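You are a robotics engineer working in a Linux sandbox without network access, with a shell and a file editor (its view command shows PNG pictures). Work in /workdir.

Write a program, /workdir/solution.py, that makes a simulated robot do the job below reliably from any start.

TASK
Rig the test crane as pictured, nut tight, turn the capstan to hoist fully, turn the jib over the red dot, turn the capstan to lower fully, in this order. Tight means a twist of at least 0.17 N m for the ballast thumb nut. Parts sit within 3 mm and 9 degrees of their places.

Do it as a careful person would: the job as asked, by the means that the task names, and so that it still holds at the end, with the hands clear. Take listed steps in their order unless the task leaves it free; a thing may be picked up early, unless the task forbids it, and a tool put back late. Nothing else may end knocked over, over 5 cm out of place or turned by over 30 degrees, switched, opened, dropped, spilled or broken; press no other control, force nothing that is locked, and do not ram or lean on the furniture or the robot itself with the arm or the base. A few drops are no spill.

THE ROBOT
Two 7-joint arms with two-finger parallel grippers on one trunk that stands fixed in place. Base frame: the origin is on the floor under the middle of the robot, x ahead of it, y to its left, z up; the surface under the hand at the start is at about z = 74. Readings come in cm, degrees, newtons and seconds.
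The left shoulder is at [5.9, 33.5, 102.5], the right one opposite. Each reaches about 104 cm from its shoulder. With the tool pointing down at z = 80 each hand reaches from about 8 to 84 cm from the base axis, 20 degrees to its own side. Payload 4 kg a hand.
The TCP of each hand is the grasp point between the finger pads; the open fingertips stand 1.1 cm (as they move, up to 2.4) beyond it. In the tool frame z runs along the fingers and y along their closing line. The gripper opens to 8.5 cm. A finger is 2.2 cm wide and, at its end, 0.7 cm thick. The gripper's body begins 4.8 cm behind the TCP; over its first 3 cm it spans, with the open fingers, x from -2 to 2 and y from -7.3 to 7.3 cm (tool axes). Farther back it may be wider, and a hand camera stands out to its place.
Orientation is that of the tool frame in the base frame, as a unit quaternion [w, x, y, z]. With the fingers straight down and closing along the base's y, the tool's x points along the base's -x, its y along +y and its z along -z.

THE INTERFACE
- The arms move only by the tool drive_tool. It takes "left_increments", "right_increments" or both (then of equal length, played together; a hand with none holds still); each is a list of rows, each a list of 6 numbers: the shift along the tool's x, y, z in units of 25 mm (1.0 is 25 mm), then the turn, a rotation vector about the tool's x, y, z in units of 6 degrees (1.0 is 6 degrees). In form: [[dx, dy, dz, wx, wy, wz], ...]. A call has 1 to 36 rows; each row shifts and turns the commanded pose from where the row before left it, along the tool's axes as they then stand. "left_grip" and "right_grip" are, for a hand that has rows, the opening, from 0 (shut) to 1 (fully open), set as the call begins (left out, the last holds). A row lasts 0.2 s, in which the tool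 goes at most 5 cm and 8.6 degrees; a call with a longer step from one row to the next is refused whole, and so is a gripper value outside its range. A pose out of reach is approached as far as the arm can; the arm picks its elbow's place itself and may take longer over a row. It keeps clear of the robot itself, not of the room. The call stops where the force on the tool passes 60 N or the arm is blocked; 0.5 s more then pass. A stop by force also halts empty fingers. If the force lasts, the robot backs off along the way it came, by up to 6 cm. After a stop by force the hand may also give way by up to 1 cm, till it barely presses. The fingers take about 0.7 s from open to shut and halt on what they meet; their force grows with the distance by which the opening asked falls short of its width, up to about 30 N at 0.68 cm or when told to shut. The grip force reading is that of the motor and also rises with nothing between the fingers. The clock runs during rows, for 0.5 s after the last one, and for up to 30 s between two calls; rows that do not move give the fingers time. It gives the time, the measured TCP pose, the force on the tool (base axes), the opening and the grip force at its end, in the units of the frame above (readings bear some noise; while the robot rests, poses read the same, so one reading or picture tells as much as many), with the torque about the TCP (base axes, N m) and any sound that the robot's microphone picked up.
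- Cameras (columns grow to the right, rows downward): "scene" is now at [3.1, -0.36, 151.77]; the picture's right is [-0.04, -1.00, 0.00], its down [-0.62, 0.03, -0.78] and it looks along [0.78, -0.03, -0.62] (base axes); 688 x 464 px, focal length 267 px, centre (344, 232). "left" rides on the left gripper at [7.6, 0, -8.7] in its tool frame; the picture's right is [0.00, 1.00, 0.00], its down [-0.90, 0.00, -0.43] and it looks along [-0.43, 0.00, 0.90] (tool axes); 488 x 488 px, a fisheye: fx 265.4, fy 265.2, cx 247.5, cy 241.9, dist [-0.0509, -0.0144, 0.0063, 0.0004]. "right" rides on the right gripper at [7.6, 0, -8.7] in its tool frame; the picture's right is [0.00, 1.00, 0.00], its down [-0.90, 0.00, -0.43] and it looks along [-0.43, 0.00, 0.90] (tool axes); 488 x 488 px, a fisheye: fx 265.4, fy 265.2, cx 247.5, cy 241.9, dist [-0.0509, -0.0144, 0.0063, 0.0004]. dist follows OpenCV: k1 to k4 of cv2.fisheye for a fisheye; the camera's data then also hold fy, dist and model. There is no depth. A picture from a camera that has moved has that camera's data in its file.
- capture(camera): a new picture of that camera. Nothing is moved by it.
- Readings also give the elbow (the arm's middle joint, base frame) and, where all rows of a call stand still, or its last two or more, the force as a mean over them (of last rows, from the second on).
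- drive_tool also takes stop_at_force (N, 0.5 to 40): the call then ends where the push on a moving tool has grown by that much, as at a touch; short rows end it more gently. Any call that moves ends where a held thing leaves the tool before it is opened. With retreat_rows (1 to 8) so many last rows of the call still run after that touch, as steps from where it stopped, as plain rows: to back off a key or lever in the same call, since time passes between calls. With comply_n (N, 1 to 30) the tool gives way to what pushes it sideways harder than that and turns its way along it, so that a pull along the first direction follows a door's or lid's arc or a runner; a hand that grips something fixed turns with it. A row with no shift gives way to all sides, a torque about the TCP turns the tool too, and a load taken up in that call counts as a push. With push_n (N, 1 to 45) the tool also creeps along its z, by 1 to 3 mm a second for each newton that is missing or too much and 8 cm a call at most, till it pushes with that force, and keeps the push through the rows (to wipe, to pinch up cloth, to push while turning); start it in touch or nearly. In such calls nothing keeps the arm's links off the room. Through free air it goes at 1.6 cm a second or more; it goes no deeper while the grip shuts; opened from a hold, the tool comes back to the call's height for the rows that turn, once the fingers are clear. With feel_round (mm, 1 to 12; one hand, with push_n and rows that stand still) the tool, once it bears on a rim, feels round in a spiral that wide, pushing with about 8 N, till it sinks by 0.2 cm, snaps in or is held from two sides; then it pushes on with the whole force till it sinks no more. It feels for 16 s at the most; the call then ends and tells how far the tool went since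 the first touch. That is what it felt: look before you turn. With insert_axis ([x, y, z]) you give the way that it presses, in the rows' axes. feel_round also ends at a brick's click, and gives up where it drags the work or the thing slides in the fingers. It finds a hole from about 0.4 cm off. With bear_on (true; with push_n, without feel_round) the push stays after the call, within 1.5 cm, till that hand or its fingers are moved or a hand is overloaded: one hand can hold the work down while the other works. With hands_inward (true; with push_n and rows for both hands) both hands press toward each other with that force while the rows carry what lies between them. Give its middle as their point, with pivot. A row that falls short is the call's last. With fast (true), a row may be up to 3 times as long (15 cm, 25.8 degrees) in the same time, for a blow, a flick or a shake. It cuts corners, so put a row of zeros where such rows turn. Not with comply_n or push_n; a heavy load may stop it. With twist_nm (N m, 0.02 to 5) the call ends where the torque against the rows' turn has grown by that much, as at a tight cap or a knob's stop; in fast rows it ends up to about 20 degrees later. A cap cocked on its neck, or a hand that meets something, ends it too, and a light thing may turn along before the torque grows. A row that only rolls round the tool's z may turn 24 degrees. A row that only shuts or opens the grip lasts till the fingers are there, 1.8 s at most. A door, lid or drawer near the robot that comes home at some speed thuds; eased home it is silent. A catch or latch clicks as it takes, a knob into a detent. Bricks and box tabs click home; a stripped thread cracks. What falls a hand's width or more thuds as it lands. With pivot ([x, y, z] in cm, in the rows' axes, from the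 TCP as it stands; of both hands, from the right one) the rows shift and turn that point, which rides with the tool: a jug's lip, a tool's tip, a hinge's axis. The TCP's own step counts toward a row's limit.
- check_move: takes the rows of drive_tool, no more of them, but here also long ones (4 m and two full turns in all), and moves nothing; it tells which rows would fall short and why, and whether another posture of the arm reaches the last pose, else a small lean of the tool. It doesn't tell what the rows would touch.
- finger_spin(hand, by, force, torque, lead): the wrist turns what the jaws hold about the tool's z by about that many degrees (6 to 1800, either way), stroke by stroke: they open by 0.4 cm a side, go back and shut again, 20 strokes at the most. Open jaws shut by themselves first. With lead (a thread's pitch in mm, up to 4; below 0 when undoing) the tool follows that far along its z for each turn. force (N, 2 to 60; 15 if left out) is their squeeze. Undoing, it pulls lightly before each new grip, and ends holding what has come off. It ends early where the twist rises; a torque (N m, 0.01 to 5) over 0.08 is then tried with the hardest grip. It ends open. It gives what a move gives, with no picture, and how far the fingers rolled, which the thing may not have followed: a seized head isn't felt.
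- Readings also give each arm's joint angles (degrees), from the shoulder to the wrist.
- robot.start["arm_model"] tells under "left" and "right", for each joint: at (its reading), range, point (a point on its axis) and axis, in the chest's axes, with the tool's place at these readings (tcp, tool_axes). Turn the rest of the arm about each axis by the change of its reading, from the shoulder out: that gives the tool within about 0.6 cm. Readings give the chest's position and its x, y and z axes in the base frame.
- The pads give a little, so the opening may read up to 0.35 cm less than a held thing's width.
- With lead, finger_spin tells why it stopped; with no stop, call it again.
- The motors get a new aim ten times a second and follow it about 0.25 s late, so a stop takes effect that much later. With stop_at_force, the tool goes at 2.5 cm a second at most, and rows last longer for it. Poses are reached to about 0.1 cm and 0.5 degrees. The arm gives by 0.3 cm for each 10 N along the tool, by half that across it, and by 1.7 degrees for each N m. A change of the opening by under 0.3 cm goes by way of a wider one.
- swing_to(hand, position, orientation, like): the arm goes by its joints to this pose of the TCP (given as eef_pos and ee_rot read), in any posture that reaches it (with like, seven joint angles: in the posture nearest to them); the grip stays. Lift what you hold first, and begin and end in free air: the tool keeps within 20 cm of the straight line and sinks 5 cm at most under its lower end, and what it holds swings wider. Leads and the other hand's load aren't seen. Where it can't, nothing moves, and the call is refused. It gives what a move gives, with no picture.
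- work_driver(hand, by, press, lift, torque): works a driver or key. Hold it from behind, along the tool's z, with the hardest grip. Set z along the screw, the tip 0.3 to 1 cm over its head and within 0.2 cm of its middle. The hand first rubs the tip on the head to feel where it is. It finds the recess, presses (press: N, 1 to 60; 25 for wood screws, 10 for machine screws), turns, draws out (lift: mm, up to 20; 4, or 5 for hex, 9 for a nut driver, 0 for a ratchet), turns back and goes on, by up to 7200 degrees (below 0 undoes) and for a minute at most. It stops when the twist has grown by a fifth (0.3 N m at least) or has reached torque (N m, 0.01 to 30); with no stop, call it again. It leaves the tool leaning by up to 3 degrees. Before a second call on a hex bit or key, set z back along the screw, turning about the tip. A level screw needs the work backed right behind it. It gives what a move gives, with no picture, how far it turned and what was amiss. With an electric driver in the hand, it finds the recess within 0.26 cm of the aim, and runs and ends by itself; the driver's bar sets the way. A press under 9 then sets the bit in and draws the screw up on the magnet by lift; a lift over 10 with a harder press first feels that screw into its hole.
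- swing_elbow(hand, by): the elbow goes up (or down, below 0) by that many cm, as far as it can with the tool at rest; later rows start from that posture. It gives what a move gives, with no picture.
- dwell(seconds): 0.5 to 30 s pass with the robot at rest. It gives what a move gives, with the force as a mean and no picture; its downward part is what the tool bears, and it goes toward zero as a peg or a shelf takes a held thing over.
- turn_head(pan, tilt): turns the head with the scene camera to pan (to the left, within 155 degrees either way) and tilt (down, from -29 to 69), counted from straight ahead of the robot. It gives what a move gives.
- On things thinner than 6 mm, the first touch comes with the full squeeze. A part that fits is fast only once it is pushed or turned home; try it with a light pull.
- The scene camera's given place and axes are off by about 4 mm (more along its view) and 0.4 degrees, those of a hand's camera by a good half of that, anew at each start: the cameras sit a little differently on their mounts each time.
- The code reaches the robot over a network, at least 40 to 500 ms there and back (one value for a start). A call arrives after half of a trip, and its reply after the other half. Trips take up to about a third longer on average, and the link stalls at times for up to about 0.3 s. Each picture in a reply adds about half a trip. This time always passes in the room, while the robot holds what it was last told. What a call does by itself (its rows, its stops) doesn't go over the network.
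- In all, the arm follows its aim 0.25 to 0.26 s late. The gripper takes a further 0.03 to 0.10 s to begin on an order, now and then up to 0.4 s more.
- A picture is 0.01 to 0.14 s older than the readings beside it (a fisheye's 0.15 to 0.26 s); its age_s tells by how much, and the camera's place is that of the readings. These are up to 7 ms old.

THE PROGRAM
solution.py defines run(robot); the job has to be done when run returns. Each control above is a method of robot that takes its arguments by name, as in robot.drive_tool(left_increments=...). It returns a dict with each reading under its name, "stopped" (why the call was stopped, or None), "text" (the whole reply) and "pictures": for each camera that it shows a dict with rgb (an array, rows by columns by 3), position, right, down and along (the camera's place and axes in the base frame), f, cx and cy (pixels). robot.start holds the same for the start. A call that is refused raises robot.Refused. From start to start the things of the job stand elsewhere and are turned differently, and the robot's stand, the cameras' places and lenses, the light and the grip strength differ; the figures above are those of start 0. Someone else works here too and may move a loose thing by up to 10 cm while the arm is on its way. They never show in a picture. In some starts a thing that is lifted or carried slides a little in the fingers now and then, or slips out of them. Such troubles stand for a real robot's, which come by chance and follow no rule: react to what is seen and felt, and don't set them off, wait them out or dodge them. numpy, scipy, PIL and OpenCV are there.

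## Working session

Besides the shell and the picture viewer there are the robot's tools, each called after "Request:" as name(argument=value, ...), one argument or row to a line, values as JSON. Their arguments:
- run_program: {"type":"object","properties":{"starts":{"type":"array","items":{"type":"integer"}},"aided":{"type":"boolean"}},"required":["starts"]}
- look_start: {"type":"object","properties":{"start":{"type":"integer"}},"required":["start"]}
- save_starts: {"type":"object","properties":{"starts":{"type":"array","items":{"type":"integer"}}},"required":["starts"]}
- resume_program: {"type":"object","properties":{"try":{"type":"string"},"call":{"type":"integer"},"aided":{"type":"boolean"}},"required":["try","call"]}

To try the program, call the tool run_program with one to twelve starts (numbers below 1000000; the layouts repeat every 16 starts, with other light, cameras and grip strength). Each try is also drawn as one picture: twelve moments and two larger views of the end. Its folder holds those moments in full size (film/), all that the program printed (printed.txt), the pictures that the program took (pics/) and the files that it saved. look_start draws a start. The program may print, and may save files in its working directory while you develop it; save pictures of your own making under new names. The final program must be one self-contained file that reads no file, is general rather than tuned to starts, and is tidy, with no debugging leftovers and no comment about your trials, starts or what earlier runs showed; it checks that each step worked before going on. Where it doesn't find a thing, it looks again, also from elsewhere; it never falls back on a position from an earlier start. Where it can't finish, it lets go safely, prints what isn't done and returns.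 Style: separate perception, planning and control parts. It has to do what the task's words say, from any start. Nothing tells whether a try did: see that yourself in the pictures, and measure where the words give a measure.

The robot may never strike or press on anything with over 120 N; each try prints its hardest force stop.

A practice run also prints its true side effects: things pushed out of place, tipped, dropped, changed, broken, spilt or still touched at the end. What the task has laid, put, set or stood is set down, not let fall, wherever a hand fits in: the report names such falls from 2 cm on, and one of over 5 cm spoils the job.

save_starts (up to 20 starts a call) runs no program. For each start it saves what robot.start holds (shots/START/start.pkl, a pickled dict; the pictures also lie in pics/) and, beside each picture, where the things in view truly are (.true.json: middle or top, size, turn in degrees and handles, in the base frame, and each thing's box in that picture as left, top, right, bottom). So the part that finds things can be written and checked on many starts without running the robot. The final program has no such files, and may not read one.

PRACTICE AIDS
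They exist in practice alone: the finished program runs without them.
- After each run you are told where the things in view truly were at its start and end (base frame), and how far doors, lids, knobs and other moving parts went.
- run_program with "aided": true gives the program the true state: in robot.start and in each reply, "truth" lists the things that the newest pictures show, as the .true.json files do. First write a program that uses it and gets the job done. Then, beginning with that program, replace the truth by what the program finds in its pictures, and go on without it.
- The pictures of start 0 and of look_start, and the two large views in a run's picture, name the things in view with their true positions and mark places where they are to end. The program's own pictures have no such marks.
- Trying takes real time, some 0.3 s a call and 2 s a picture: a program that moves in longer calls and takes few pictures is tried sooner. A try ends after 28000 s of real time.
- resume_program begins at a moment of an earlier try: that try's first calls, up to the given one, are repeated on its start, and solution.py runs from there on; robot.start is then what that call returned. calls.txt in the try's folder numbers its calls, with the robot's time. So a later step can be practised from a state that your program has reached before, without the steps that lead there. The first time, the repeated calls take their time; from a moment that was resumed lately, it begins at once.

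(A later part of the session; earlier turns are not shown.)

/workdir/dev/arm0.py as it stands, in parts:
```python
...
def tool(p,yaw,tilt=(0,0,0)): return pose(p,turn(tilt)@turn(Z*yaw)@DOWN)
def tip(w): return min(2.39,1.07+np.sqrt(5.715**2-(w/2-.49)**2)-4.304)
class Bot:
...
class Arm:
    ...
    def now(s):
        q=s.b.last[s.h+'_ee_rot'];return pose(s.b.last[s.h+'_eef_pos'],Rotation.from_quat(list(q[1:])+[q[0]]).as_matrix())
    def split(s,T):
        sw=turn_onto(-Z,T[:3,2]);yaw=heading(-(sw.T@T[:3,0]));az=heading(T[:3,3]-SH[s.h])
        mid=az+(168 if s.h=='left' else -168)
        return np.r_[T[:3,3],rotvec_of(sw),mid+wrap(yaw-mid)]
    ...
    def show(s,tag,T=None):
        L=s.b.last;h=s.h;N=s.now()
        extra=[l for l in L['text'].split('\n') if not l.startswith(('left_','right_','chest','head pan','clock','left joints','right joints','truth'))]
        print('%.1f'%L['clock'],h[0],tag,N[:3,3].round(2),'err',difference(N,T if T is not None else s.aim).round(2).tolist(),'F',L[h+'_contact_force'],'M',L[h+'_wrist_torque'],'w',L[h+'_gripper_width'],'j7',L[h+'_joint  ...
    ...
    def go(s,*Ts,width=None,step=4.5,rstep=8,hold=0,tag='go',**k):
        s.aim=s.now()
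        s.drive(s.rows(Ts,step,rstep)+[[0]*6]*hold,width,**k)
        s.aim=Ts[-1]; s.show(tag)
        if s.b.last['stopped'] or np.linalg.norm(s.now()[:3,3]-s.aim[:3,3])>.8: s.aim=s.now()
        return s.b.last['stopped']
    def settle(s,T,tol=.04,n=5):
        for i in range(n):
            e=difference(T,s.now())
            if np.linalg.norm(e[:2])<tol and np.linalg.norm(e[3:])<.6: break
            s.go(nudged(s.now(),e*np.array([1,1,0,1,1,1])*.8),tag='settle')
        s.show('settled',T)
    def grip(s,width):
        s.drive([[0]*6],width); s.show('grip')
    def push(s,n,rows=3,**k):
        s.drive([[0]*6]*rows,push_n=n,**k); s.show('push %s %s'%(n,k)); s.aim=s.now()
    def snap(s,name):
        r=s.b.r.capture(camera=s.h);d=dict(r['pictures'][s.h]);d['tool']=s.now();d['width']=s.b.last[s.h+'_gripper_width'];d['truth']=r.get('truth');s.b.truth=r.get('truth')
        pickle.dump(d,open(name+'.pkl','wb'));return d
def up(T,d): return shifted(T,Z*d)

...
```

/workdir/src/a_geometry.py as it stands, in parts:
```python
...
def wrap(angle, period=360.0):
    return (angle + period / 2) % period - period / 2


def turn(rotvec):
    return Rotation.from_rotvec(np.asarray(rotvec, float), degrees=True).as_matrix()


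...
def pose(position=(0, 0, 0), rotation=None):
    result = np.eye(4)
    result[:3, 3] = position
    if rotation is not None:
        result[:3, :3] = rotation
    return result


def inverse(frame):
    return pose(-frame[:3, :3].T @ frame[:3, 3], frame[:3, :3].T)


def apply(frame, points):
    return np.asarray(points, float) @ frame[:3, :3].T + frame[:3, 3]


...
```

View /workdir/start0/pics/000_scene.png

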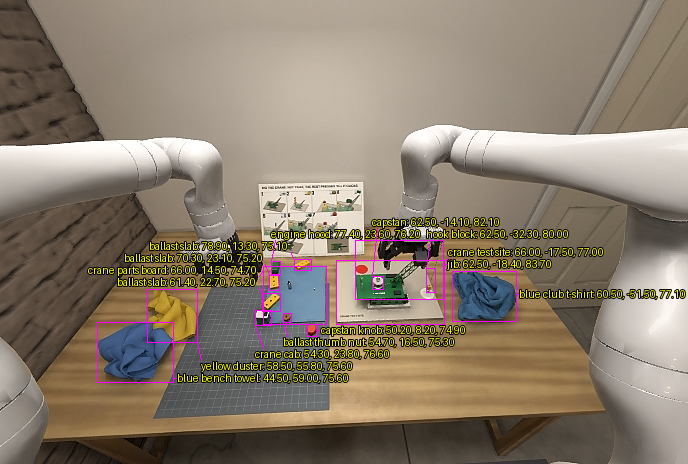

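```bash
cd /workdir; cat tab.py; python tab.py | head -150; tail -30 runs/006_start0/printed.txt | cut -c1-260
```

```text
import json,pickle
for s in range(16):
    T={}
    for c in ['scene','left','right']:
        for t in json.load(open(f'shots/{s}/pics/000_{c}.true.json'))['things']:
            T[(t['name'],tuple(t['centre']))]=t
    st=pickle.load(open(f'shots/{s}/start.pkl','rb'))
    print('---',s,st['left_eef_pos'],st['right_eef_pos'],st['chest position'],st['head pan, tilt'])
    for k,t in sorted(T.items()):
        print('   ',t['name'],t['centre'],t.get('size',''),t.get('yaw',''),t.get('tilt',''),t.get('foot_top_z',''),t.get('pivot',''),t.get('shut_open',''),t.get('now',''))
--- 0 [48.3, 24.9, 101.65] [51.22, -18.11, 102.04] [0.02, -0.01, 102.48] [-2.3, 38.4]
    ballast slab [61.4, 22.7, 75.2] [3.0, 5.8, 1.2] -125.0 0 [74.6, 75.8]   
    ballast slab [70.3, 23.1, 75.2] [3.0, 5.8, 1.2] -77.0 0 [74.6, 75.8]   
    ballast slab [78.9, 13.3, 75.1] [3.0, 5.8, 1.2] 43.0 10 [74.0, 76.3]   
    ballast thumb nut [54.7, 16.5, 75.3] [2.4, 2.4, 1.5] -48.0 0 [74.6, 76.1]   
    blue bench towel [44.5, 59.0, 75.6]       
    blue club t-shirt [60.5, -51.5, 77.1]       
    capstan [62.5, -14.1, 82.1]     [62.5, -14.1, 80.7] [0.0, 300.0] -0.0
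    capstan knob [50.2, 8.2, 74.9] [3.0, 3.0, 1.8] -119.0 0 [74.0, 75.8]   
    crane cab [54.3, 23.8, 76.6] [3.9, 2.7, 4.0] -95.0 0 [74.6, 78.5]   
    crane parts board [66.0, 14.5, 74.7] [21.0, 25.0, 1.4] -90.0 0 [74.0, 75.4]   
    crane test site [66.0, -17.5, 77.0] [35.0, 27.0, 6.0] -90.0 0 [74.0, 80.0]   
    engine hood [77.4, 23.6, 76.2] [5.0, 2.6, 3.2] -2.0 0 [74.6, 77.8]   
    exhaust stack [67.6, 17.0, 76.5] [1.3, 1.3, 3.8] -147.0 0 [74.6, 78.4]   
    hook block [62.5, -32.3, 80.0]      [-0.1, 8.2] -0.0
    jib [62.5, -18.4, 83.7]     [62.5, -17.5, 80.7] [0.0, 170.0] 0.0
    yellow duster [58.5, 55.8, 75.6]       
--- 1 [48.7, 24.11, 104.99] [43.53, -14.8, 107.61] [-0.01, -0.01, 102.48] [-1.0, 50.5]
    ballast slab [53.6, 33.7, 74.6] [3.0, 5.8, 1.2] 50.0 0 [74.0, 75.2]   
    ballast slab [66.7, 17.5, 75.2] [3.0, 5.8, 1.2] -35.0 0 [74.6, 75.8]   
    ballast slab [78.1, 29.1, 75.2] [3.0, 5.8, 1.2] 156.0 0 [74.6, 75.8]   
    ballast thumb nut [71.1, 39.3, 74.7] [2.4, 2.4, 1.5] 19.0 0 [74.0, 75.5]   
    capstan [62.5, -9.1, 82.1]     [62.5, -9.1, 80.7] [0.0, 300.0] -0.0
    capstan knob [74.7, 13.1, 75.5] [3.0, 3.0, 1.8] -82.0 0 [74.6, 76.4]   
    crane cab [70.7, 29.3, 76.6] [3.9, 2.7, 4.0] -98.0 0 [74.6, 78.5]   
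    crane parts board [66.0, 19.5, 74.7] [21.0, 25.0, 1.4] -90.0 0 [74.0, 75.4]   
    crane test site [66.0, -12.5, 77.0] [35.0, 27.0, 6.0] -90.0 0 [74.0, 80.0]   
    engine hood [43.4, 8.8, 75.6] [5.0, 2.6, 3.2] 63.0 0 [74.0, 77.2]   
    exhaust stack [59.9, 8.2, 75.9] [1.3, 1.3, 3.8] -127.0 0 [74.0, 77.8]   
    hoist rope [62.5, -27.3, 93.6]     [62.5, -27.3, 99.7] [-60.0, 60.0] -0.0
    hook block [62.5, -27.3, 80.0]      [-0.1, 8.2] -0.0
    jib [62.5, -13.4, 83.7]     [62.5, -12.5, 80.7] [0.0, 170.0] 0.0
--- 2 [38.81, 67.08, 101.24] [43.29, -15.46, 106.19] [-0.0, -0.02, 102.46] [1.3, 40.0]
    ballast slab [52.4, 21.4, 75.0] [3.0, 5.8, 1.2] -155.0 10 [74.0, 76.0]   
    ballast slab [59.7, 8.3, 75.1] [3.0, 5.8, 1.2] -76.0 13 [74.0, 76.1]   
    ballast slab [76.9, 40.3, 74.6] [3.0, 5.8, 1.2] -178.0 0 [74.0, 75.2]   
    ballast thumb nut [54.8, 38.6, 74.7] [2.4, 2.4, 1.5] -135.0 0 [74.0, 75.5]   
    blue bench towel [44.5, 64.0, 75.6]       
    capstan [62.5, -9.1, 82.1]     [62.5, -9.1, 80.7] [0.0, 300.0] -0.0
    capstan knob [48.5, 30.9, 74.9] [3.0, 3.0, 1.8] 165.0 0 [74.0, 75.8]   
    crane cab [77.5, 16.5, 76.6] [3.9, 2.7, 4.0] -9.0 0 [74.6, 78.5]   
    crane test site [66.0, -12.5, 77.0] [35.0, 27.0, 6.0] -90.0 0 [74.0, 80.0]   
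    engine hood [75.1, 25.4, 76.2] [5.0, 2.6, 3.2] 142.0 0 [74.6, 77.8]   
    exhaust stack [81.8, 27.2, 75.9] [1.3, 1.3, 3.8] 10.0 0 [74.0, 77.8]   
    hoist rope [62.5, -27.3, 93.6]     [62.5, -27.3, 99.7] [-60.0, 60.0] -0.0
    hook block [62.5, -27.3, 80.0]      [-0.1, 8.2] -0.0
    jib [62.5, -13.4, 83.7]     [62.5, -12.5, 80.7] [0.0, 170.0] 0.0
    yellow duster [58.5, 60.8, 75.6]       
--- 3 [44.17, 12.77, 107.52] [48.31, -24.88, 107.76] [0.01, -0.01, 102.5] [-3.7, 49.3]
    ballast slab [44.8, 22.4, 74.6] [3.0, 5.8, 1.2] -167.0 0 [74.0, 75.2]   
    ballast slab [66.5, 11.5, 75.2] [3.0, 5.8, 1.2] 180.0 0 [74.6, 75.8]   
    ballast slab [75.9, 13.5, 75.2] [3.0, 5.8, 1.2] 136.0 0 [74.6, 75.8]   
    ballast thumb nut [59.5, 5.1, 75.3] [2.4, 2.4, 1.5] -103.0 0 [74.6, 76.1]   
    blue club t-shirt [60.5, -51.5, 77.1]       
    capstan [62.5, -14.1, 82.1]     [62.5, -14.1, 80.7] [0.0, 300.0] -0.0
    capstan knob [65.6, 18.4, 75.5] [3.0, 3.0, 1.8] 14.0 0 [74.6, 76.4]   
    crane cab [69.8, 34.2, 76.0] [3.9, 2.7, 4.0] -3.0 0 [74.0, 77.9]   
    crane parts board [66.0, 14.5, 74.7] [21.0, 25.0, 1.4] -90.0 0 [74.0, 75.4]   
    crane test site [66.0, -17.5, 77.0] [35.0, 27.0, 6.0] -90.0 0 [74.0, 80.0]   
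    engine hood [47.7, 4.9, 75.6] [5.0, 2.6, 3.2] -166.0 0 [74.0, 77.2]   
    exhaust stack [78.3, 25.7, 75.9] [1.3, 1.3, 3.8] 16.0 0 [74.0, 77.8]   
    hoist rope [62.5, -32.3, 93.6]     [62.5, -32.3, 99.7] [-60.0, 60.0] -0.0
    hook block [62.5, -32.3, 80.0]      [-0.1, 8.2] -0.0
    jib [62.5, -18.4, 83.7]     [62.5, -17.5, 80.7] [0.0, 170.0] 0.0
--- 4 [53.85, 7.23, 109.52] [48.37, -33.71, 99.7] [0.0, 0.01, 102.48] [-4.2, 51.5]
    ballast slab [43.9, 4.7, 74.6] [3.0, 5.8, 1.2] 43.0 0 [74.0, 75.2]   
    ballast slab [64.5, 0.4, 75.2] [3.0, 5.8, 1.2] -140.0 0 [74.6, 75.8]   
    ballast slab [65.2, 9.1, 75.2] [3.0, 5.8, 1.2] -66.0 0 [74.6, 75.8]   
    ballast thumb nut [50.2, 25.3, 74.7] [2.4, 2.4, 1.5] -71.0 0 [74.0, 75.5]   
    blue club t-shirt [55.5, -56.5, 77.1]       
    capstan [57.5, -19.1, 82.1]     [57.5, -19.1, 80.7] [0.0, 300.0] -0.0
    capstan knob [56.9, 12.2, 75.5] [3.0, 3.0, 1.8] -86.0 0 [74.6, 76.4]   
    crane cab [69.5, 19.2, 76.6] [3.9, 2.7, 4.0] 144.0 0 [74.6, 78.5]   
    crane parts board [61.0, 9.5, 74.7] [21.0, 25.0, 1.4] -90.0 0 [74.0, 75.4]   
    crane test site [61.0, -22.5, 77.0] [35.0, 27.0, 6.0] -90.0 0 [74.0, 80.0]   
    engine hood [56.9, 2.8, 76.2] [5.0, 2.6, 3.2] -114.0 0 [74.6, 77.8]   
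    exhaust stack [49.1, 18.5, 76.5] [1.3, 1.3, 3.8] -149.0 0 [74.6, 78.4]   
    hoist rope [57.5, -37.3, 93.6]     [57.5, -37.3, 99.7] [-60.0, 60.0] -0.0
    hook block [57.5, -37.3, 80.0]      [-0.1, 8.2] -0.0
    jib [57.5, -23.4, 83.7]     [57.5, -22.5, 80.7] [0.0, 170.0] 0.0
    leaflet [88.7, -0.5, 87.3] [42.0, 19.3, 26.5] -93.0 0 [74.0, 100.5]   
--- 5 [44.82, 10.29, 108.77] [49.54, -38.44, 101.15] [-0.0, 0.01, 102.45] [-2.9, 50.5]
    ballast slab [64.1, 13.6, 75.2] [3.0, 5.8, 1.2] -144.0 0 [74.6, 75.8]   
    ballast slab [71.8, 26.6, 74.6] [3.0, 5.8, 1.2] 45.0 0 [74.0, 75.2]   
    ballast slab [77.2, 0.6, 75.2] [3.0, 5.8, 1.2] -148.0 0 [74.6, 75.8]   
    ballast thumb nut [82.3, 26.7, 74.7] [2.4, 2.4, 1.5] -27.0 0 [74.0, 75.5]   
    blue club t-shirt [60.5, -56.5, 77.1]       
    capstan [62.5, -19.1, 82.1]     [62.5, -19.1, 80.7] [0.0, 300.0] -0.0
    capstan knob [76.3, 11.0, 75.5] [3.0, 3.0, 1.8] 8.0 0 [74.6, 76.4]   
    crane cab [44.1, 2.5, 76.0] [3.9, 2.7, 4.0] 36.0 0 [74.0, 77.9]   
    crane parts board [66.0, 9.5, 74.7] [21.0, 25.0, 1.4] -90.0 0 [74.0, 75.4]   
    crane test site [66.0, -22.5, 77.0] [35.0, 27.0, 6.0] -90.0 0 [74.0, 80.0]   
    engine hood [48.2, 11.2, 75.6] [5.0, 2.6, 3.2] 26.0 0 [74.0, 77.2]   
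    exhaust stack [60.0, 28.7, 75.9] [1.3, 1.3, 3.8] -32.0 0 [74.0, 77.8]   
    hoist rope [62.5, -37.3, 93.6]     [62.5, -37.3, 99.7] [-60.0, 60.0] -0.0
    hook block [62.5, -37.3, 80.0]      [-0.1, 8.2] -0.0
    jib [62.5, -23.4, 83.7]     [62.5, -22.5, 80.7] [0.0, 170.0] 0.0
--- 6 [43.7, 14.35, 106.99] [53.12, -38.61, 101.3] [0.01, -0.0, 102.49] [-2.8, 51.4]
    ballast slab [42.4, 12.3, 74.6] [3.0, 5.8, 1.2] 31.0 0 [74.0, 75.2]   
    ballast slab [54.2, 6.0, 75.2] [3.0, 5.8, 1.2] 106.0 0 [74.6, 75.8]   
    ballast slab [54.2, 25.2, 74.6] [3.0, 5.8, 1.2] -65.0 0 [74.0, 75.2]   
    ballast thumb nut [60.7, 17.6, 75.3] [2.4, 2.4, 1.5] -128.0 0 [74.6, 76.1]   
    blue club t-shirt [55.5, -56.5, 77.1]       
    capstan [57.5, -19.1, 82.1]     [57.5, -19.1, 80.7] [0.0, 300.0] -0.0
    capstan knob [75.9, 3.5, 74.9] [3.0, 3.0, 1.8] -177.0 0 [74.0, 75.8]   
    crane cab [66.2, 9.2, 76.6] [3.9, 2.7, 4.0] 44.0 0 [74.6, 78.5]   
    crane parts board [61.0, 9.5, 74.7] [21.0, 25.0, 1.4] -90.0 0 [74.0, 75.4]   
    crane test site [61.0, -22.5, 77.0] [35.0, 27.0, 6.0] -90.0 0 [74.0, 80.0]   
    engine hood [43.4, 4.0, 75.6] [5.0, 2.6, 3.2] 67.0 0 [74.0, 77.2]   
    exhaust stack [70.6, 4.8, 76.5] [1.3, 1.3, 3.8] 97.0 0 [74.6, 78.4]   
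    hoist rope [57.5, -37.3, 93.6]     [57.5, -37.3, 99.7] [-60.0, 60.0] -0.0
    hook block [57.5, -37.3, 80.0]      [-0.1, 8.2] -0.0
    jib [57.5, -23.4, 83.7]     [57.5, -22.5, 80.7] [0.0, 170.0] 0.0
--- 7 [50.91, 31.25, 104.62] [52.56, -13.71, 99.9] [-0.01, -0.0, 102.48] [-4.1, 50.3]
    ballast slab [47.4, 27.9, 74.6] [3.0, 5.8, 1.2] -113.0 0 [74.0, 75.2]   
    ballast slab [71.5, 15.7, 75.2] [3.0, 5.8, 1.2] -6.0 0 [74.6, 75.8]   
    ballast slab [81.2, 31.7, 74.6] [3.0, 5.8, 1.2] 110.0 0 [74.0, 75.2]   
    ballast thumb nut [79.9, 8.8, 75.2] [2.4, 2.4, 1.5] 73.0 90 [73.7, 76.7]   
    blue club t-shirt [60.5, -46.5, 77.1]       
    capstan [62.5, -9.1, 82.1]     [62.5, -9.1, 80.7] [0.0, 300.0] -0.0
    capstan knob [79.3, 24.8, 75.3] [3.0, 3.0, 1.8] -165.0 17 [73.9, 76.7]   
    crane cab [64.5, 32.8, 75.3] [3.9, 2.7, 4.0] -147.0 89 [73.9, 76.7]   
    crane parts board [66.0, 19.5, 74.7] [21.0, 25.0, 1.4] -90.0 0 [74.0, 75.4]   
    crane test site [66.0, -12.5, 77.0] [35.0, 27.0, 6.0] -90.0 0 [74.0, 80.0]   
    engine hood [60.7, 19.1, 76.2] [5.0, 2.6, 3.2] -15.0 0 [74.6, 77.8]   
    exhaust stack [52.6, 20.5, 75.9] [1.3, 1.3, 3.8] 63.0 0 [74.0, 77.8]   
    hoist rope [62.5, -27.3, 93.6]     [62.5, -27.3, 99.7] [-60.0, 60.0] -0.0
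    hook block [62.5, -27.3, 80.0]      [-0.1, 8.2] -0.0
    jib [62.5, -13.4, 83.7]     [62.5, -12.5, 80.7] [0.0, 170.0] 0.0
    yellow duster [58.5, 60.9, 75.6]       
--- 8 [49.04, 23.43, 106.51] [43.8, -13.99, 104.37] [0.0, 0.0, 102.5] [-2.5, 51.9]
    ballast slab [57.2, 36.7, 74.6] [3.0, 5.8, 1.2] -76.0 0 [74.0, 75.2]   
    ballast slab [65.0, 10.9, 75.2] [3.0, 5.8, 1.2] 175.0 0 [74.6, 75.8]   
    ballast slab [71.4, 28.6, 75.2] [3.0, 5.8, 1.2] -144.0 0 [74.6, 75.8]   
    ballast thumb nut [72.3, 35.1, 74.7] [2.4, 2.4, 1.5] -32.0 0 [74.0, 75.5]   
    blue club t-shirt [55.5, -46.5, 77.1]       
    capstan [57.5, -9.1, 82.1]     [57.5, -9.1, 80.7] [0.0, 300.0] -0.0
    capstan knob [53.2, 8.5, 75.4] [3.0, 3.0, 1.8] 70.0 20 [73.8, 76.9]   
    crane cab [45.9, 9.7, 75.3] [3.9, 2.7, 4.0] 116.0 89 [73.9, 76.7]   
    crane parts board [61.0, 19.5, 74.7] [21.0, 25.0, 1.4] -90.0 0 [74.0, 75.4]   
    crane test site [61.0, -12.5, 77.0] [35.0, 27.0, 6.0] -90.0 0 [74.0, 80.0]   
    engine hood [41.9, 22.2, 75.6] [5.0, 2.6, 3.2] 60.0 0 [74.0, 77.2]   
    exhaust stack [58.9, 16.7, 76.5] [1.3, 1.3, 3.8] -72.0 0 [74.6, 78.4]   
    hoist rope [57.5, -27.3, 93.6]     [57.5, -27.3, 99.7] [-60.0, 60.0] -0.0
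    hook block [57.5, -27.3, 80.0]      [-0.1, 8.2] -0.0
    jib [57.5, -13.4, 83.7]     [57.5, -12.5, 80.7] [0.0, 170.0] 0.0
--- 9 [50.84, 19.14, 104.16] [47.99, -25.51, 101.01] [-0.0, -0.01, 102.48] [-13.0, 56.1]
    ballast slab [45.9, 21.6, 74.9] [3.0, 5.8, 1.2] -67.0 6 [74.0, 75.9]   
    ballast slab [67.4, 12.2, 75.2] [3.0, 5.8, 1.2] 42.0 0 [74.6, 75.8]   
    ballast slab [75.3, 24.6, 74.9] [3.0, 5.8, 1.2] -10.0 9 [74.0, 75.8]   
208.7 r push 12 {'feel_round': 3} [62.58 -9.52 87.34] err [-0.1, 0.21, 0.0, 0.0, 0.01, -0.46] F [-1.4, 0.8, 6.4] M [0.16, 0.03, -0.02] w 3.19 j7 -24.6 the right tool went since the first touch: [-0.02, 0.13, -0.01]
208.7 r vs target [62.58 -9.52 87.34] err [0.08, -1.02, 0.74, 2.75, -0.34, -0.11] F [-1.4, 0.8, 6.4] M [0.16, 0.03, -0.02] w 3.19 j7 -24.6 the right tool went since the first touch: [-0.02, 0.13, -0.01]
210.8 r grip [62.59 -9.52 87.34] err [0.01, 0.0, 0.0, 0.0, 0.0, 0.0] F [-0.4, 0.2, -1.1] M [0.0, -0.01, 0.01] w 4.19 j7 -24.6 
212.1 r go [62.58 -9.73 91.97] err [0.0, -0.21, -0.37, -0.23, 0.32, 1.04] F [1.3, 0.0, 0.0] M [-0.04, -0.01, 0.01] w 4.19 j7 -23.4 
   truth {'name': 'ballast slab', 'centre': [62.2, -10.3, 82.0], 'yaw': -91.0, 'tilt': 31}
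214.2 r go [ 48.14 -24.51  95.65] err [0.14, -0.51, -0.35, -0.31, 0.27, 1.21] F [0.2, -0.2, 0.1] M [-0.01, -0.01, -0.04] w 4.19 j7 12.9 
218.2 l go [54.66 16.73 84.43] err [-0.04, 0.23, 0.09, 0.16, -0.32, 0.16] F [-0.1, 0.5, -0.1] M [-0.02, -0.02, -0.02] w 4.64 j7 69.2 
219.9 l go [54.74 16.7  77.25] err [0.04, 0.2, -0.09, 0.16, -0.32, 0.16] F [-0.2, 0.0, 0.0] M [0.02, 0.0, -0.02] w 4.64 j7 69.7 
221.2 l grip [54.73 16.73 77.22] err [0.03, 0.23, -0.12, 0.16, -0.32, 0.16] F [0.4, 0.0, 0.0] M [-0.01, 0.0, 0.02] w 2.35 j7 69.7 
222.3 l go [54.55 16.71 82.31] err [-0.15, 0.21, -0.03, 0.16, -0.32, 0.16] F [0.9, -0.2, -0.5] M [-0.01, -0.01, 0.01] w 2.35 j7 69.6 
224.4 l go [42.43 -4.78 79.58] err [-0.07, 0.22, -0.16, 0.24, -0.41, 0.16] F [1.1, 0.8, 0.5] M [-0.02, 0.04, -0.06] w 2.35 j7 43.3 
226.4 l go [42.37 -4.77 77.83] err [-0.13, 0.23, 1.69, 0.08, -0.24, 0.08] F [0.2, 0.1, 0.8] M [-0.01, 0.01, 0.01] w 2.35 j7 43.3 stopped in row 7 (left hand): the force on the tool changed by as much as was asked; the commanded pose now lies on the row's line,
227.5 l grip [42.37 -4.77 77.82] err [0.0, 0.0, -0.01, 0.0, 0.0, 0.0] F [0.6, -0.6, 0.3] M [-0.02, 0.0, 0.03] w 4.24 j7 43.3 
231.0 l go [48.12 27.96 95.14] err [0.12, -0.04, 0.14, -0.08, -0.08, -0.08] F [0.4, 0.6, 0.1] M [0.01, -0.02, -0.03] w 4.24 j7 84.0 
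234.1 r go [42.16 -5.87 80.44] err [-0.34, -0.87, -0.3, -0.24, 0.41, 0.97] F [0.1, -0.2, -0.7] M [-0.03, 0.01, 0.0] w 4.61 j7 32.0 
   truth {'name': 'ballast thumb nut', 'centre': [42.4, -5.0, 75.9], 'yaw': -47.0, 'tilt': 0}
235.4 r go [42.62 -5.04 77.27] err [0.22, -0.04, 0.53, -0.49, -0.16, -0.0] F [-0.5, -5.8, 15.2] M [-0.1, 0.01, -0.01] w 4.77 j7 28.9 
236.2 r settle [42.6  -5.01 77.28] err [0.38, -0.04, 0.54, -0.47, -0.37, -0.16] F [0.7, -5.2, 13.8] M [-0.16, -0.12, 0.02] w 4.74 j7 28.9 
237.1 r settle [42.58 -4.99 77.27] err [0.52, -0.03, 0.53, -0.62, -0.65, -0.45] F [1.7, -6.1, 13.8] M [-0.21, -0.18, -0.04] w 4.75 j7 28.6 
238.0 r settle [42.53 -4.95 77.28] err [0.61, 0.02, 0.54, -0.42, -0.91, -0.39] F [1.7, -4.6, 15.0] M [-0.14, -0.31, -0.02] w 4.75 j7 28.9 
239.2 r settle [42.37 -4.91 77.34] err [-0.06, 0.08, 0.06, 0.05, -0.18, 0.16] F [-0.9, 1.3, 2.3] M [0.02, 0.0, 0.0] w 4.61 j7 28.8 stopped in row 1 (right hand): the held thing left the tool; the commanded pose is now the measured one
240.1 r settle [42.37 -5.   77.36] err [-0.02, -0.02, 0.02, 0.06, -0.03, 0.13] F [0.1, 0.0, -0.1] M [-0.01, 0.0, 0.03] w 4.61 j7 29.2 
240.1 r settled [42.37 -5.   77.36] err [-0.03, 0.0, 0.62, 0.08, -0.08, 0.16] F [0.1, 0.0, -0.1] M [-0.01, 0.0, 0.03] w 4.61 j7 29.2 
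241.4 r grip [42.39 -4.95 77.61] err [-0.0, 0.03, 0.27, 0.31, 0.21, 0.13] F [-1.0, -0.7, 6.2] M [0.0, -0.03, 0.0] w 2.33 j7 29.6 
242.7 r go [42.48 -5.29 90.38] err [0.08, -0.29, -0.36, 0.24, 0.41, 0.16] F [-0.5, -0.2, -1.1] M [-0.01, 0.03, 0.01] w 2.36 j7 36.5 
245.0 r go [62.76 -8.61 89.17] err [0.26, -0.11, 0.08, 0.24, 0.41, 0.16] F [-0.4, -0.5, -0.5] M [0.0, 0.0, -0.03] w 2.36 j7 55.0 
245.9 r settle [62.46 -8.45 89.13] err [0.17, -0.04, 0.04, -0.13, 0.16, -0.2] F [-0.2, -0.8, -1.2] M [0.03, -0.03, -0.02] w 2.36 j7 53.7 
246.8 r settle [62.5  -8.49 89.02] err [0.18, -0.04, -0.07, 0.18, 0.11, 0.03] F [1.0, 0.1, -0.1] M [0.0, -0.01, -0.04] w 2.36 j7 54.4 
246.8 r settled [62.5  -8.49 89.02] err [0.0, 0.01, 1.13, 0.24, -0.08, 0.16] F [1.0, 0.1, -0.1] M [0.0, -0.01, -0.04] w 2.36 j7 54.4 
   truth {'name': 'ballast thumb nut', 'centre': [62.5, -8.4, 87.1], 'yaw': -45.0, 'tilt': 1}Exception ignored on flushing sys.stdout:
BrokenPipeError: [Errno 32] Broken pipe
```

```bash
cd /workdir; cat > dev/e6lib.py <<'EOF'
def things(b): return b.truth['things'] if isinstance(b.truth,dict) else b.truth
def thing(b,name,near,quiet=False):
    c=[x for x in things(b) if x['name']==name]
    if not c: return None
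    x=min(c,key=lambda x:np.linalg.norm(np.array(x['centre'][:2])-near[:2]))
    if not quiet: print('   truth',{k:v for k,v in x.items() if k in('name','centre','yaw','tilt','now')})
    return x
# name, grip width, closing offset from yaw, clearance, half height, target (u,v,z), tool yaw at the crane, lead-in
JOBS=[('ballast slab',3.0,.2,.6,(-8.98,0,0),-180,4.4),('ballast slab',3.0,.2,.6,(-8.98,0,1.2),-180,3.2),('ballast slab',3.0,.25,.6,(-8.98,0,2.4),-180,2.0),
('ballast thumb nut',2.4,.45,.75,(-8.98,0,3.6),-90,.8),('engine hood',4.95,.7,1.6,(2.0,3.8,0),-180,.75),('exhaust stack',1.28,1.0,1.9,(3.25,3.8,2.45),-180,.75),
('crane cab',3.6,1.5,2.0,(2.7,-3.7,0),0,.75),('capstan knob',3.0,.3,.9,(-3.4,0,3.28),-90,.85)]
ROUND=('ballast thumb nut','exhaust stack','capstan knob')
def grab(A,name,xy,w,cl,hh,pref,tag):
    b=A.b
    for n in range(3):
        A.go(tool((*xy,90),pref),width=w+2.2,hold=1); A.snap(tag+'_over')
        t=thing(b,name,np.array(xy)); xy=t['centre'][:2]; z0=t['foot_top_z'][0]
        per=180 if name=='ballast slab' or A.h=='left' else 360
        yaw=pref if name in ROUND else pref+wrap(t['yaw']-90-pref,180)
        G=tool((*xy,z0+cl+tip(w)),yaw)
        A.go(up(G,4),hold=1); A.settle(G); A.go(G,step=2); A.grip(0); g=A.now()
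        A.go(up(G,6),step=2)
        if b.last[A.h+'_gripper_width']>w-.5: return inverse(g)@pose((*xy,z0),turn(Z*t['yaw']))
    raise RuntimeError('no grab')
def fetch(b,k,xy,CR):
    L,R=b.arms['left'],b.arms['right']
    name,w,cl,hh,tg,ty,lead=JOBS[k]
    STAGE=apply(CR,(-12,-19,0));STAGE[2]=74
    t=thing(b,name,np.array(xy),True)
    if np.hypot(xy[0]-5.9,xy[1]+33.5)>69 or name in('engine hood','crane cab'):
        H=grab(L,name,xy,w,cl,hh,90,'L%d'%k)
        S=pose(STAGE,turn(Z*-90))@inverse(H)
        if name in ROUND or name=='ballast slab':
            if name in ROUND or abs(L.split(S)[6]-180)>90: S=tool(S[:3,3],180 if name=='ballast slab' else 90)
        print('S yaw',L.split(S)[6])
        L.go(up(S,8),up(S,1.5)); L.go(up(S,-.6),step=.4,stop_at_force=3); L.grip(w+1.8)
        L.go(up(L.aim,10),tool((40,36,96),L.split(L.aim)[6])); xy=STAGE[:2]
    H=grab(R,name,xy,w,cl,hh,ty if name!='crane cab' else -20,'R%d'%k)
    R.go(up(R.now(),9))
    P=CR@pose(tg)
    T=tool(P[:3,3]-Z*0+Z*H[2,3],ty)
    R.go(up(T,lead+6),up(T,lead+.4),hold=1); R.settle(T); R.snap('R%d_hover'%k); t=thing(b,name,T[:3,3])
    off=np.array(t['centre'][:2])-R.now()[:2,3]
    if name=='crane cab': off[1]+=.06
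    dy=0 if name in ROUND else wrap(-90-t['yaw'],180)
    T=tool(T[:3,3]-np.r_[off,0],R.split(R.now())[6]+dy)
    R.settle(T); R.snap('R%d_hover2'%k); thing(b,name,T[:3,3])
    return T
def lower(b,k,T,feel=True):
    R=b.arms['right'];name=JOBS[k][0]
    for i in range(2):
        goal=R.aim.copy();goal[2,3]=T[2,3]-.4
        R.go(goal,step=.3,stop_at_force=4); R.show('vs target',T)
        if R.now()[2,3]-T[2,3]<.3 or not feel: break
        R.snap('R%d_stuck%d'%(k,i)); thing(b,name,T[:3,3])
        R.push(10,feel_round=3); R.show('vs target',T)
        if R.now()[2,3]-T[2,3]<.3: break
def release(b,k,away=True):
    R=b.arms['right'];name,w,cl,hh,tg,ty,lead=JOBS[k]
    R.grip(w+1.2); R.go(up(R.aim,lead+3),hold=1); R.snap('R%d_done'%k); thing(b,name,R.aim[:3,3])
    if away: R.go(up(R.aim,4),tool((44,-26,98),-150))
CRS={4:pose((57.5,-22.5,80.68),turn(Z*-90))}
XY={4:[(43.9,4.7),(64.5,.4),(65.2,9.1),(50.2,25.3),(56.9,2.8),(49.1,18.5),(69.5,19.2),(56.9,12.2)]}
EOF
cat > dev/e6.py <<'EOF'
def run(robot):
    b=Bot(robot);L,R=b.arms['left'],b.arms['right'];CR=CRS[4]
    L.go(tool((40,36,104),90)); R.go(up(R.now(),6),tool((42,-20,104),-150))
    for k in range(3):
        T=fetch(b,k,XY[4][k],CR);lower(b,k,T);release(b,k)
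    T=fetch(b,3,XY[4][3],CR);lower(b,3,T,False)
    R.snap('nut_touch');thing(b,JOBS[3][0],T[:3,3])
EOF
cat src/a_geometry.py dev/arm0.py dev/e6lib.py dev/e6.py > solution.py
```

```text
(no output)
```

Request:
run_program(
  starts=[4],
  aided=true,
)

```text
start 4: the program ran to its end; ended at 187 s after 116 calls; force stops 0; side effects: rig nut is still touched; picture: runs/008_start4/film.png
truly, at the start (base frame, cm): ballast slab middle [43.9, 4.7, 74.6], turned 43.0 degrees; ballast slab middle [65.2, 9.1, 75.2], turned -66.0 degrees; ballast slab middle [64.5, 0.4, 75.2], turned -140.0 degrees; ballast thumb nut middle [50.2, 25.3, 74.7], turned -71.0 degrees; engine hood middle [56.9, 2.8, 76.2], turned -114.0 degrees; exhaust stack middle [49.1, 18.5, 76.5], turned -149.0 degrees; crane cab middle [69.5, 19.2, 76.6], turned 144.0 degrees; capstan knob middle [56.9, 12.2, 75.5], turned -86.0 degrees; capstan middle [57.5, -19.1, 82.1], turned to -0.0 degrees (shut 0.0, open 300.0); jib middle [57.5, -23.4, 83.7], turned to 0.0 degrees (shut 0.0, open 170.0); hoist rope middle [57.5, -37.3, 93.6], turned to -0.0 degrees (shut -60.0, open 60.0); hook block middle [57.5, -37.3, 80.0], slid to -0.0 (shut -0.1, open 8.2); crane test site middle [61.0, -22.5, 77.0], turned -90.0 degrees; blue club t-shirt middle [55.5, -56.5, 77.1]; crane parts board middle [61.0, 9.5, 74.7], turned -90.0 degrees; leaflet middle [88.7, -0.5, 87.3], turned -93.0 degrees
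truly, at the end (base frame, cm): ballast slab middle [57.3, -13.5, 81.3], turned 91.0 degrees; ballast slab middle [57.3, -13.5, 82.5], turned 91.0 degrees; ballast slab middle [59.7, -16.2, 82.3], turned 91.0 degrees; ballast thumb nut middle [57.6, -13.6, 85.9], turned -75.0 degrees; engine hood middle [56.9, 2.8, 76.2], turned -114.0 degrees; exhaust stack middle [49.1, 18.5, 76.5], turned -149.0 degrees; crane cab middle [69.5, 19.2, 76.6], turned 144.0 degrees; capstan knob middle [56.9, 12.2, 75.5], turned -86.0 degrees; capstan middle [57.4, -19.1, 82.1], turned to 11.5 degrees (shut 0.0, open 300.0); jib middle [57.6, -23.4, 83.7], turned to 1.3 degrees (shut 0.0, open 170.0); crane test site middle [61.0, -22.5, 77.0], turned -90.0 degrees; hook block middle [57.8, -37.3, 80.4], slid to 0.3 (shut -0.1, open 8.2); crane parts board middle [61.0, 9.5, 74.7], turned -90.0 degrees; blue bench towel middle [39.5, 54.0, 75.6]; yellow duster middle [53.5, 50.8, 75.6]; leaflet middle [88.7, -0.5, 87.3], turned -93.0 degrees
truly, parts that move: capstan turns from 0 (shut) to 300 (open) degrees: -0 at the start, -0 to 11.5 on the way, 11.5 at the end; jib turns from 0 (shut) to 170 (open) degrees: 0 at the start, 0 to 1.8 on the way, 1.3 at the end; hoist rope turns from -60 (shut) to 60 (open) degrees: -0 at the start, -0.2 to 0.1 on the way, 0.1 at the end; hook block slides from -1 (shut) to 82 (open) mm: -0 at the start, -0 to 3 on the way, 3 at the end
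ttle [ 38.56 -10.41  80.86] err [0.06, 0.1, 0.01, -0.23, 0.36, 0.0] F [0.3, -0.7, -0.2] M [0.0, -0.02, -0.01] w 4.65 j7 29.6 
177.6 r settle [ 38.44 -10.53  80.83] err [-0.07, -0.05, -0.03, -0.21, -0.15, 0.0] F [0.4, -0.3, -0.9] M [-0.03, -0.03, 0.0] w 4.65 j7 28.9 
178.4 r settle [ 38.57 -10.51  80.83] err [0.08, -0.0, 0.0, -0.11, -0.15, 0.0] F [0.5, 0.8, -0.4] M [-0.01, -0.01, 0.0] w 4.65 j7 29.1 
179.1 r settle [ 38.43 -10.52  80.81] err [-0.08, -0.02, -0.02, 0.36, -0.13, 0.0] F [0.6, 0.0, 1.3] M [0.05, -0.04, 0.02] w 4.65 j7 29.2 
179.1 r settled [ 38.43 -10.52  80.81] err [-0.07, -0.02, 3.97, 0.32, -0.16, -0.0] F [0.6, 0.0, 1.3] M [0.05, -0.04, 0.02] w 4.65 j7 29.2 
180.1 r go [ 38.53 -10.43  76.87] err [0.03, 0.07, 0.03, -0.16, 0.32, -0.16] F [-0.9, 0.3, 0.9] M [0.05, -0.02, 0.0] w 4.65 j7 26.4 
181.2 r grip [ 38.54 -10.43  76.9 ] err [0.04, 0.07, 0.06, -0.08, 0.24, -0.16] F [0.5, -0.3, 0.3] M [0.01, 0.02, 0.0] w 2.37 j7 26.3 
182.4 r go [ 38.36 -10.59  82.86] err [-0.14, -0.09, 0.02, -0.08, 0.08, -0.0] F [-0.4, -0.1, -0.8] M [0.0, -0.01, -0.02] w 2.37 j7 31.0 
183.5 r go [ 38.39 -10.37  92.11] err [0.03, 0.22, 0.25, 0.0, 0.0, 0.0] F [0.1, 0.9, -0.4] M [0.0, 0.01, -0.02] w 2.37 j7 37.9 
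185.7 r go [ 57.52 -13.51  88.19] err [0.02, 0.01, -0.19, 0.08, -0.08, -0.0] F [0.8, -0.4, -0.2] M [0.0, -0.01, 0.0] w 2.37 j7 52.0 
185.7 r settled [ 57.52 -13.51  88.19] err [0.02, 0.01, 1.01, 0.08, -0.08, -0.0] F [0.8, -0.4, -0.2] M [0.0, -0.01, 0.0] w 2.37 j7 52.0 
   truth {'name': 'ballast thumb nut', 'centre': [57.5, -13.5, 86.0], 'yaw': -75.0, 'tilt': 0}
185.7 r settled [ 57.52 -13.51  88.19] err [0.0, 0.02, 1.01, 0.08, -0.08, -0.0] F [0.8, -0.4, -0.2] M [0.0, -0.01, 0.0] w 2.37 j7 52.0 
   truth {'name': 'ballast thumb nut', 'centre': [57.5, -13.5, 86.1], 'yaw': -75.0, 'tilt': 0}
187.0 r go [ 57.57 -13.51  87.99] err [0.07, 0.01, 1.21, 0.08, -0.08, -0.0] F [1.0, -1.1, 0.3] M [-0.02, 0.02, -0.02] w 2.37 j7 52.0 stopped in row 3 (right hand): the force on the tool changed by as much as was asked; the commanded pose now lies on the row's line, as far along as the tool got
187.0 r vs target [ 57.57 -13.51  87.99] err [0.05, 0.02, 0.81, 0.08, -0.08, -0.0] F [1.0, -1.1, 0.3] M [-0.02, 0.02, -0.02] w 2.37 j7 52.0 stopped in row 3 (right hand): the force on the tool changed by as much as was asked; the commanded pose now lies on the row's line, as far along as the tool got
   truth {'name': 'ballast thumb nut', 'centre': [57.6, -13.6, 85.9], 'yaw': -75.0, 'tilt': 0}
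```

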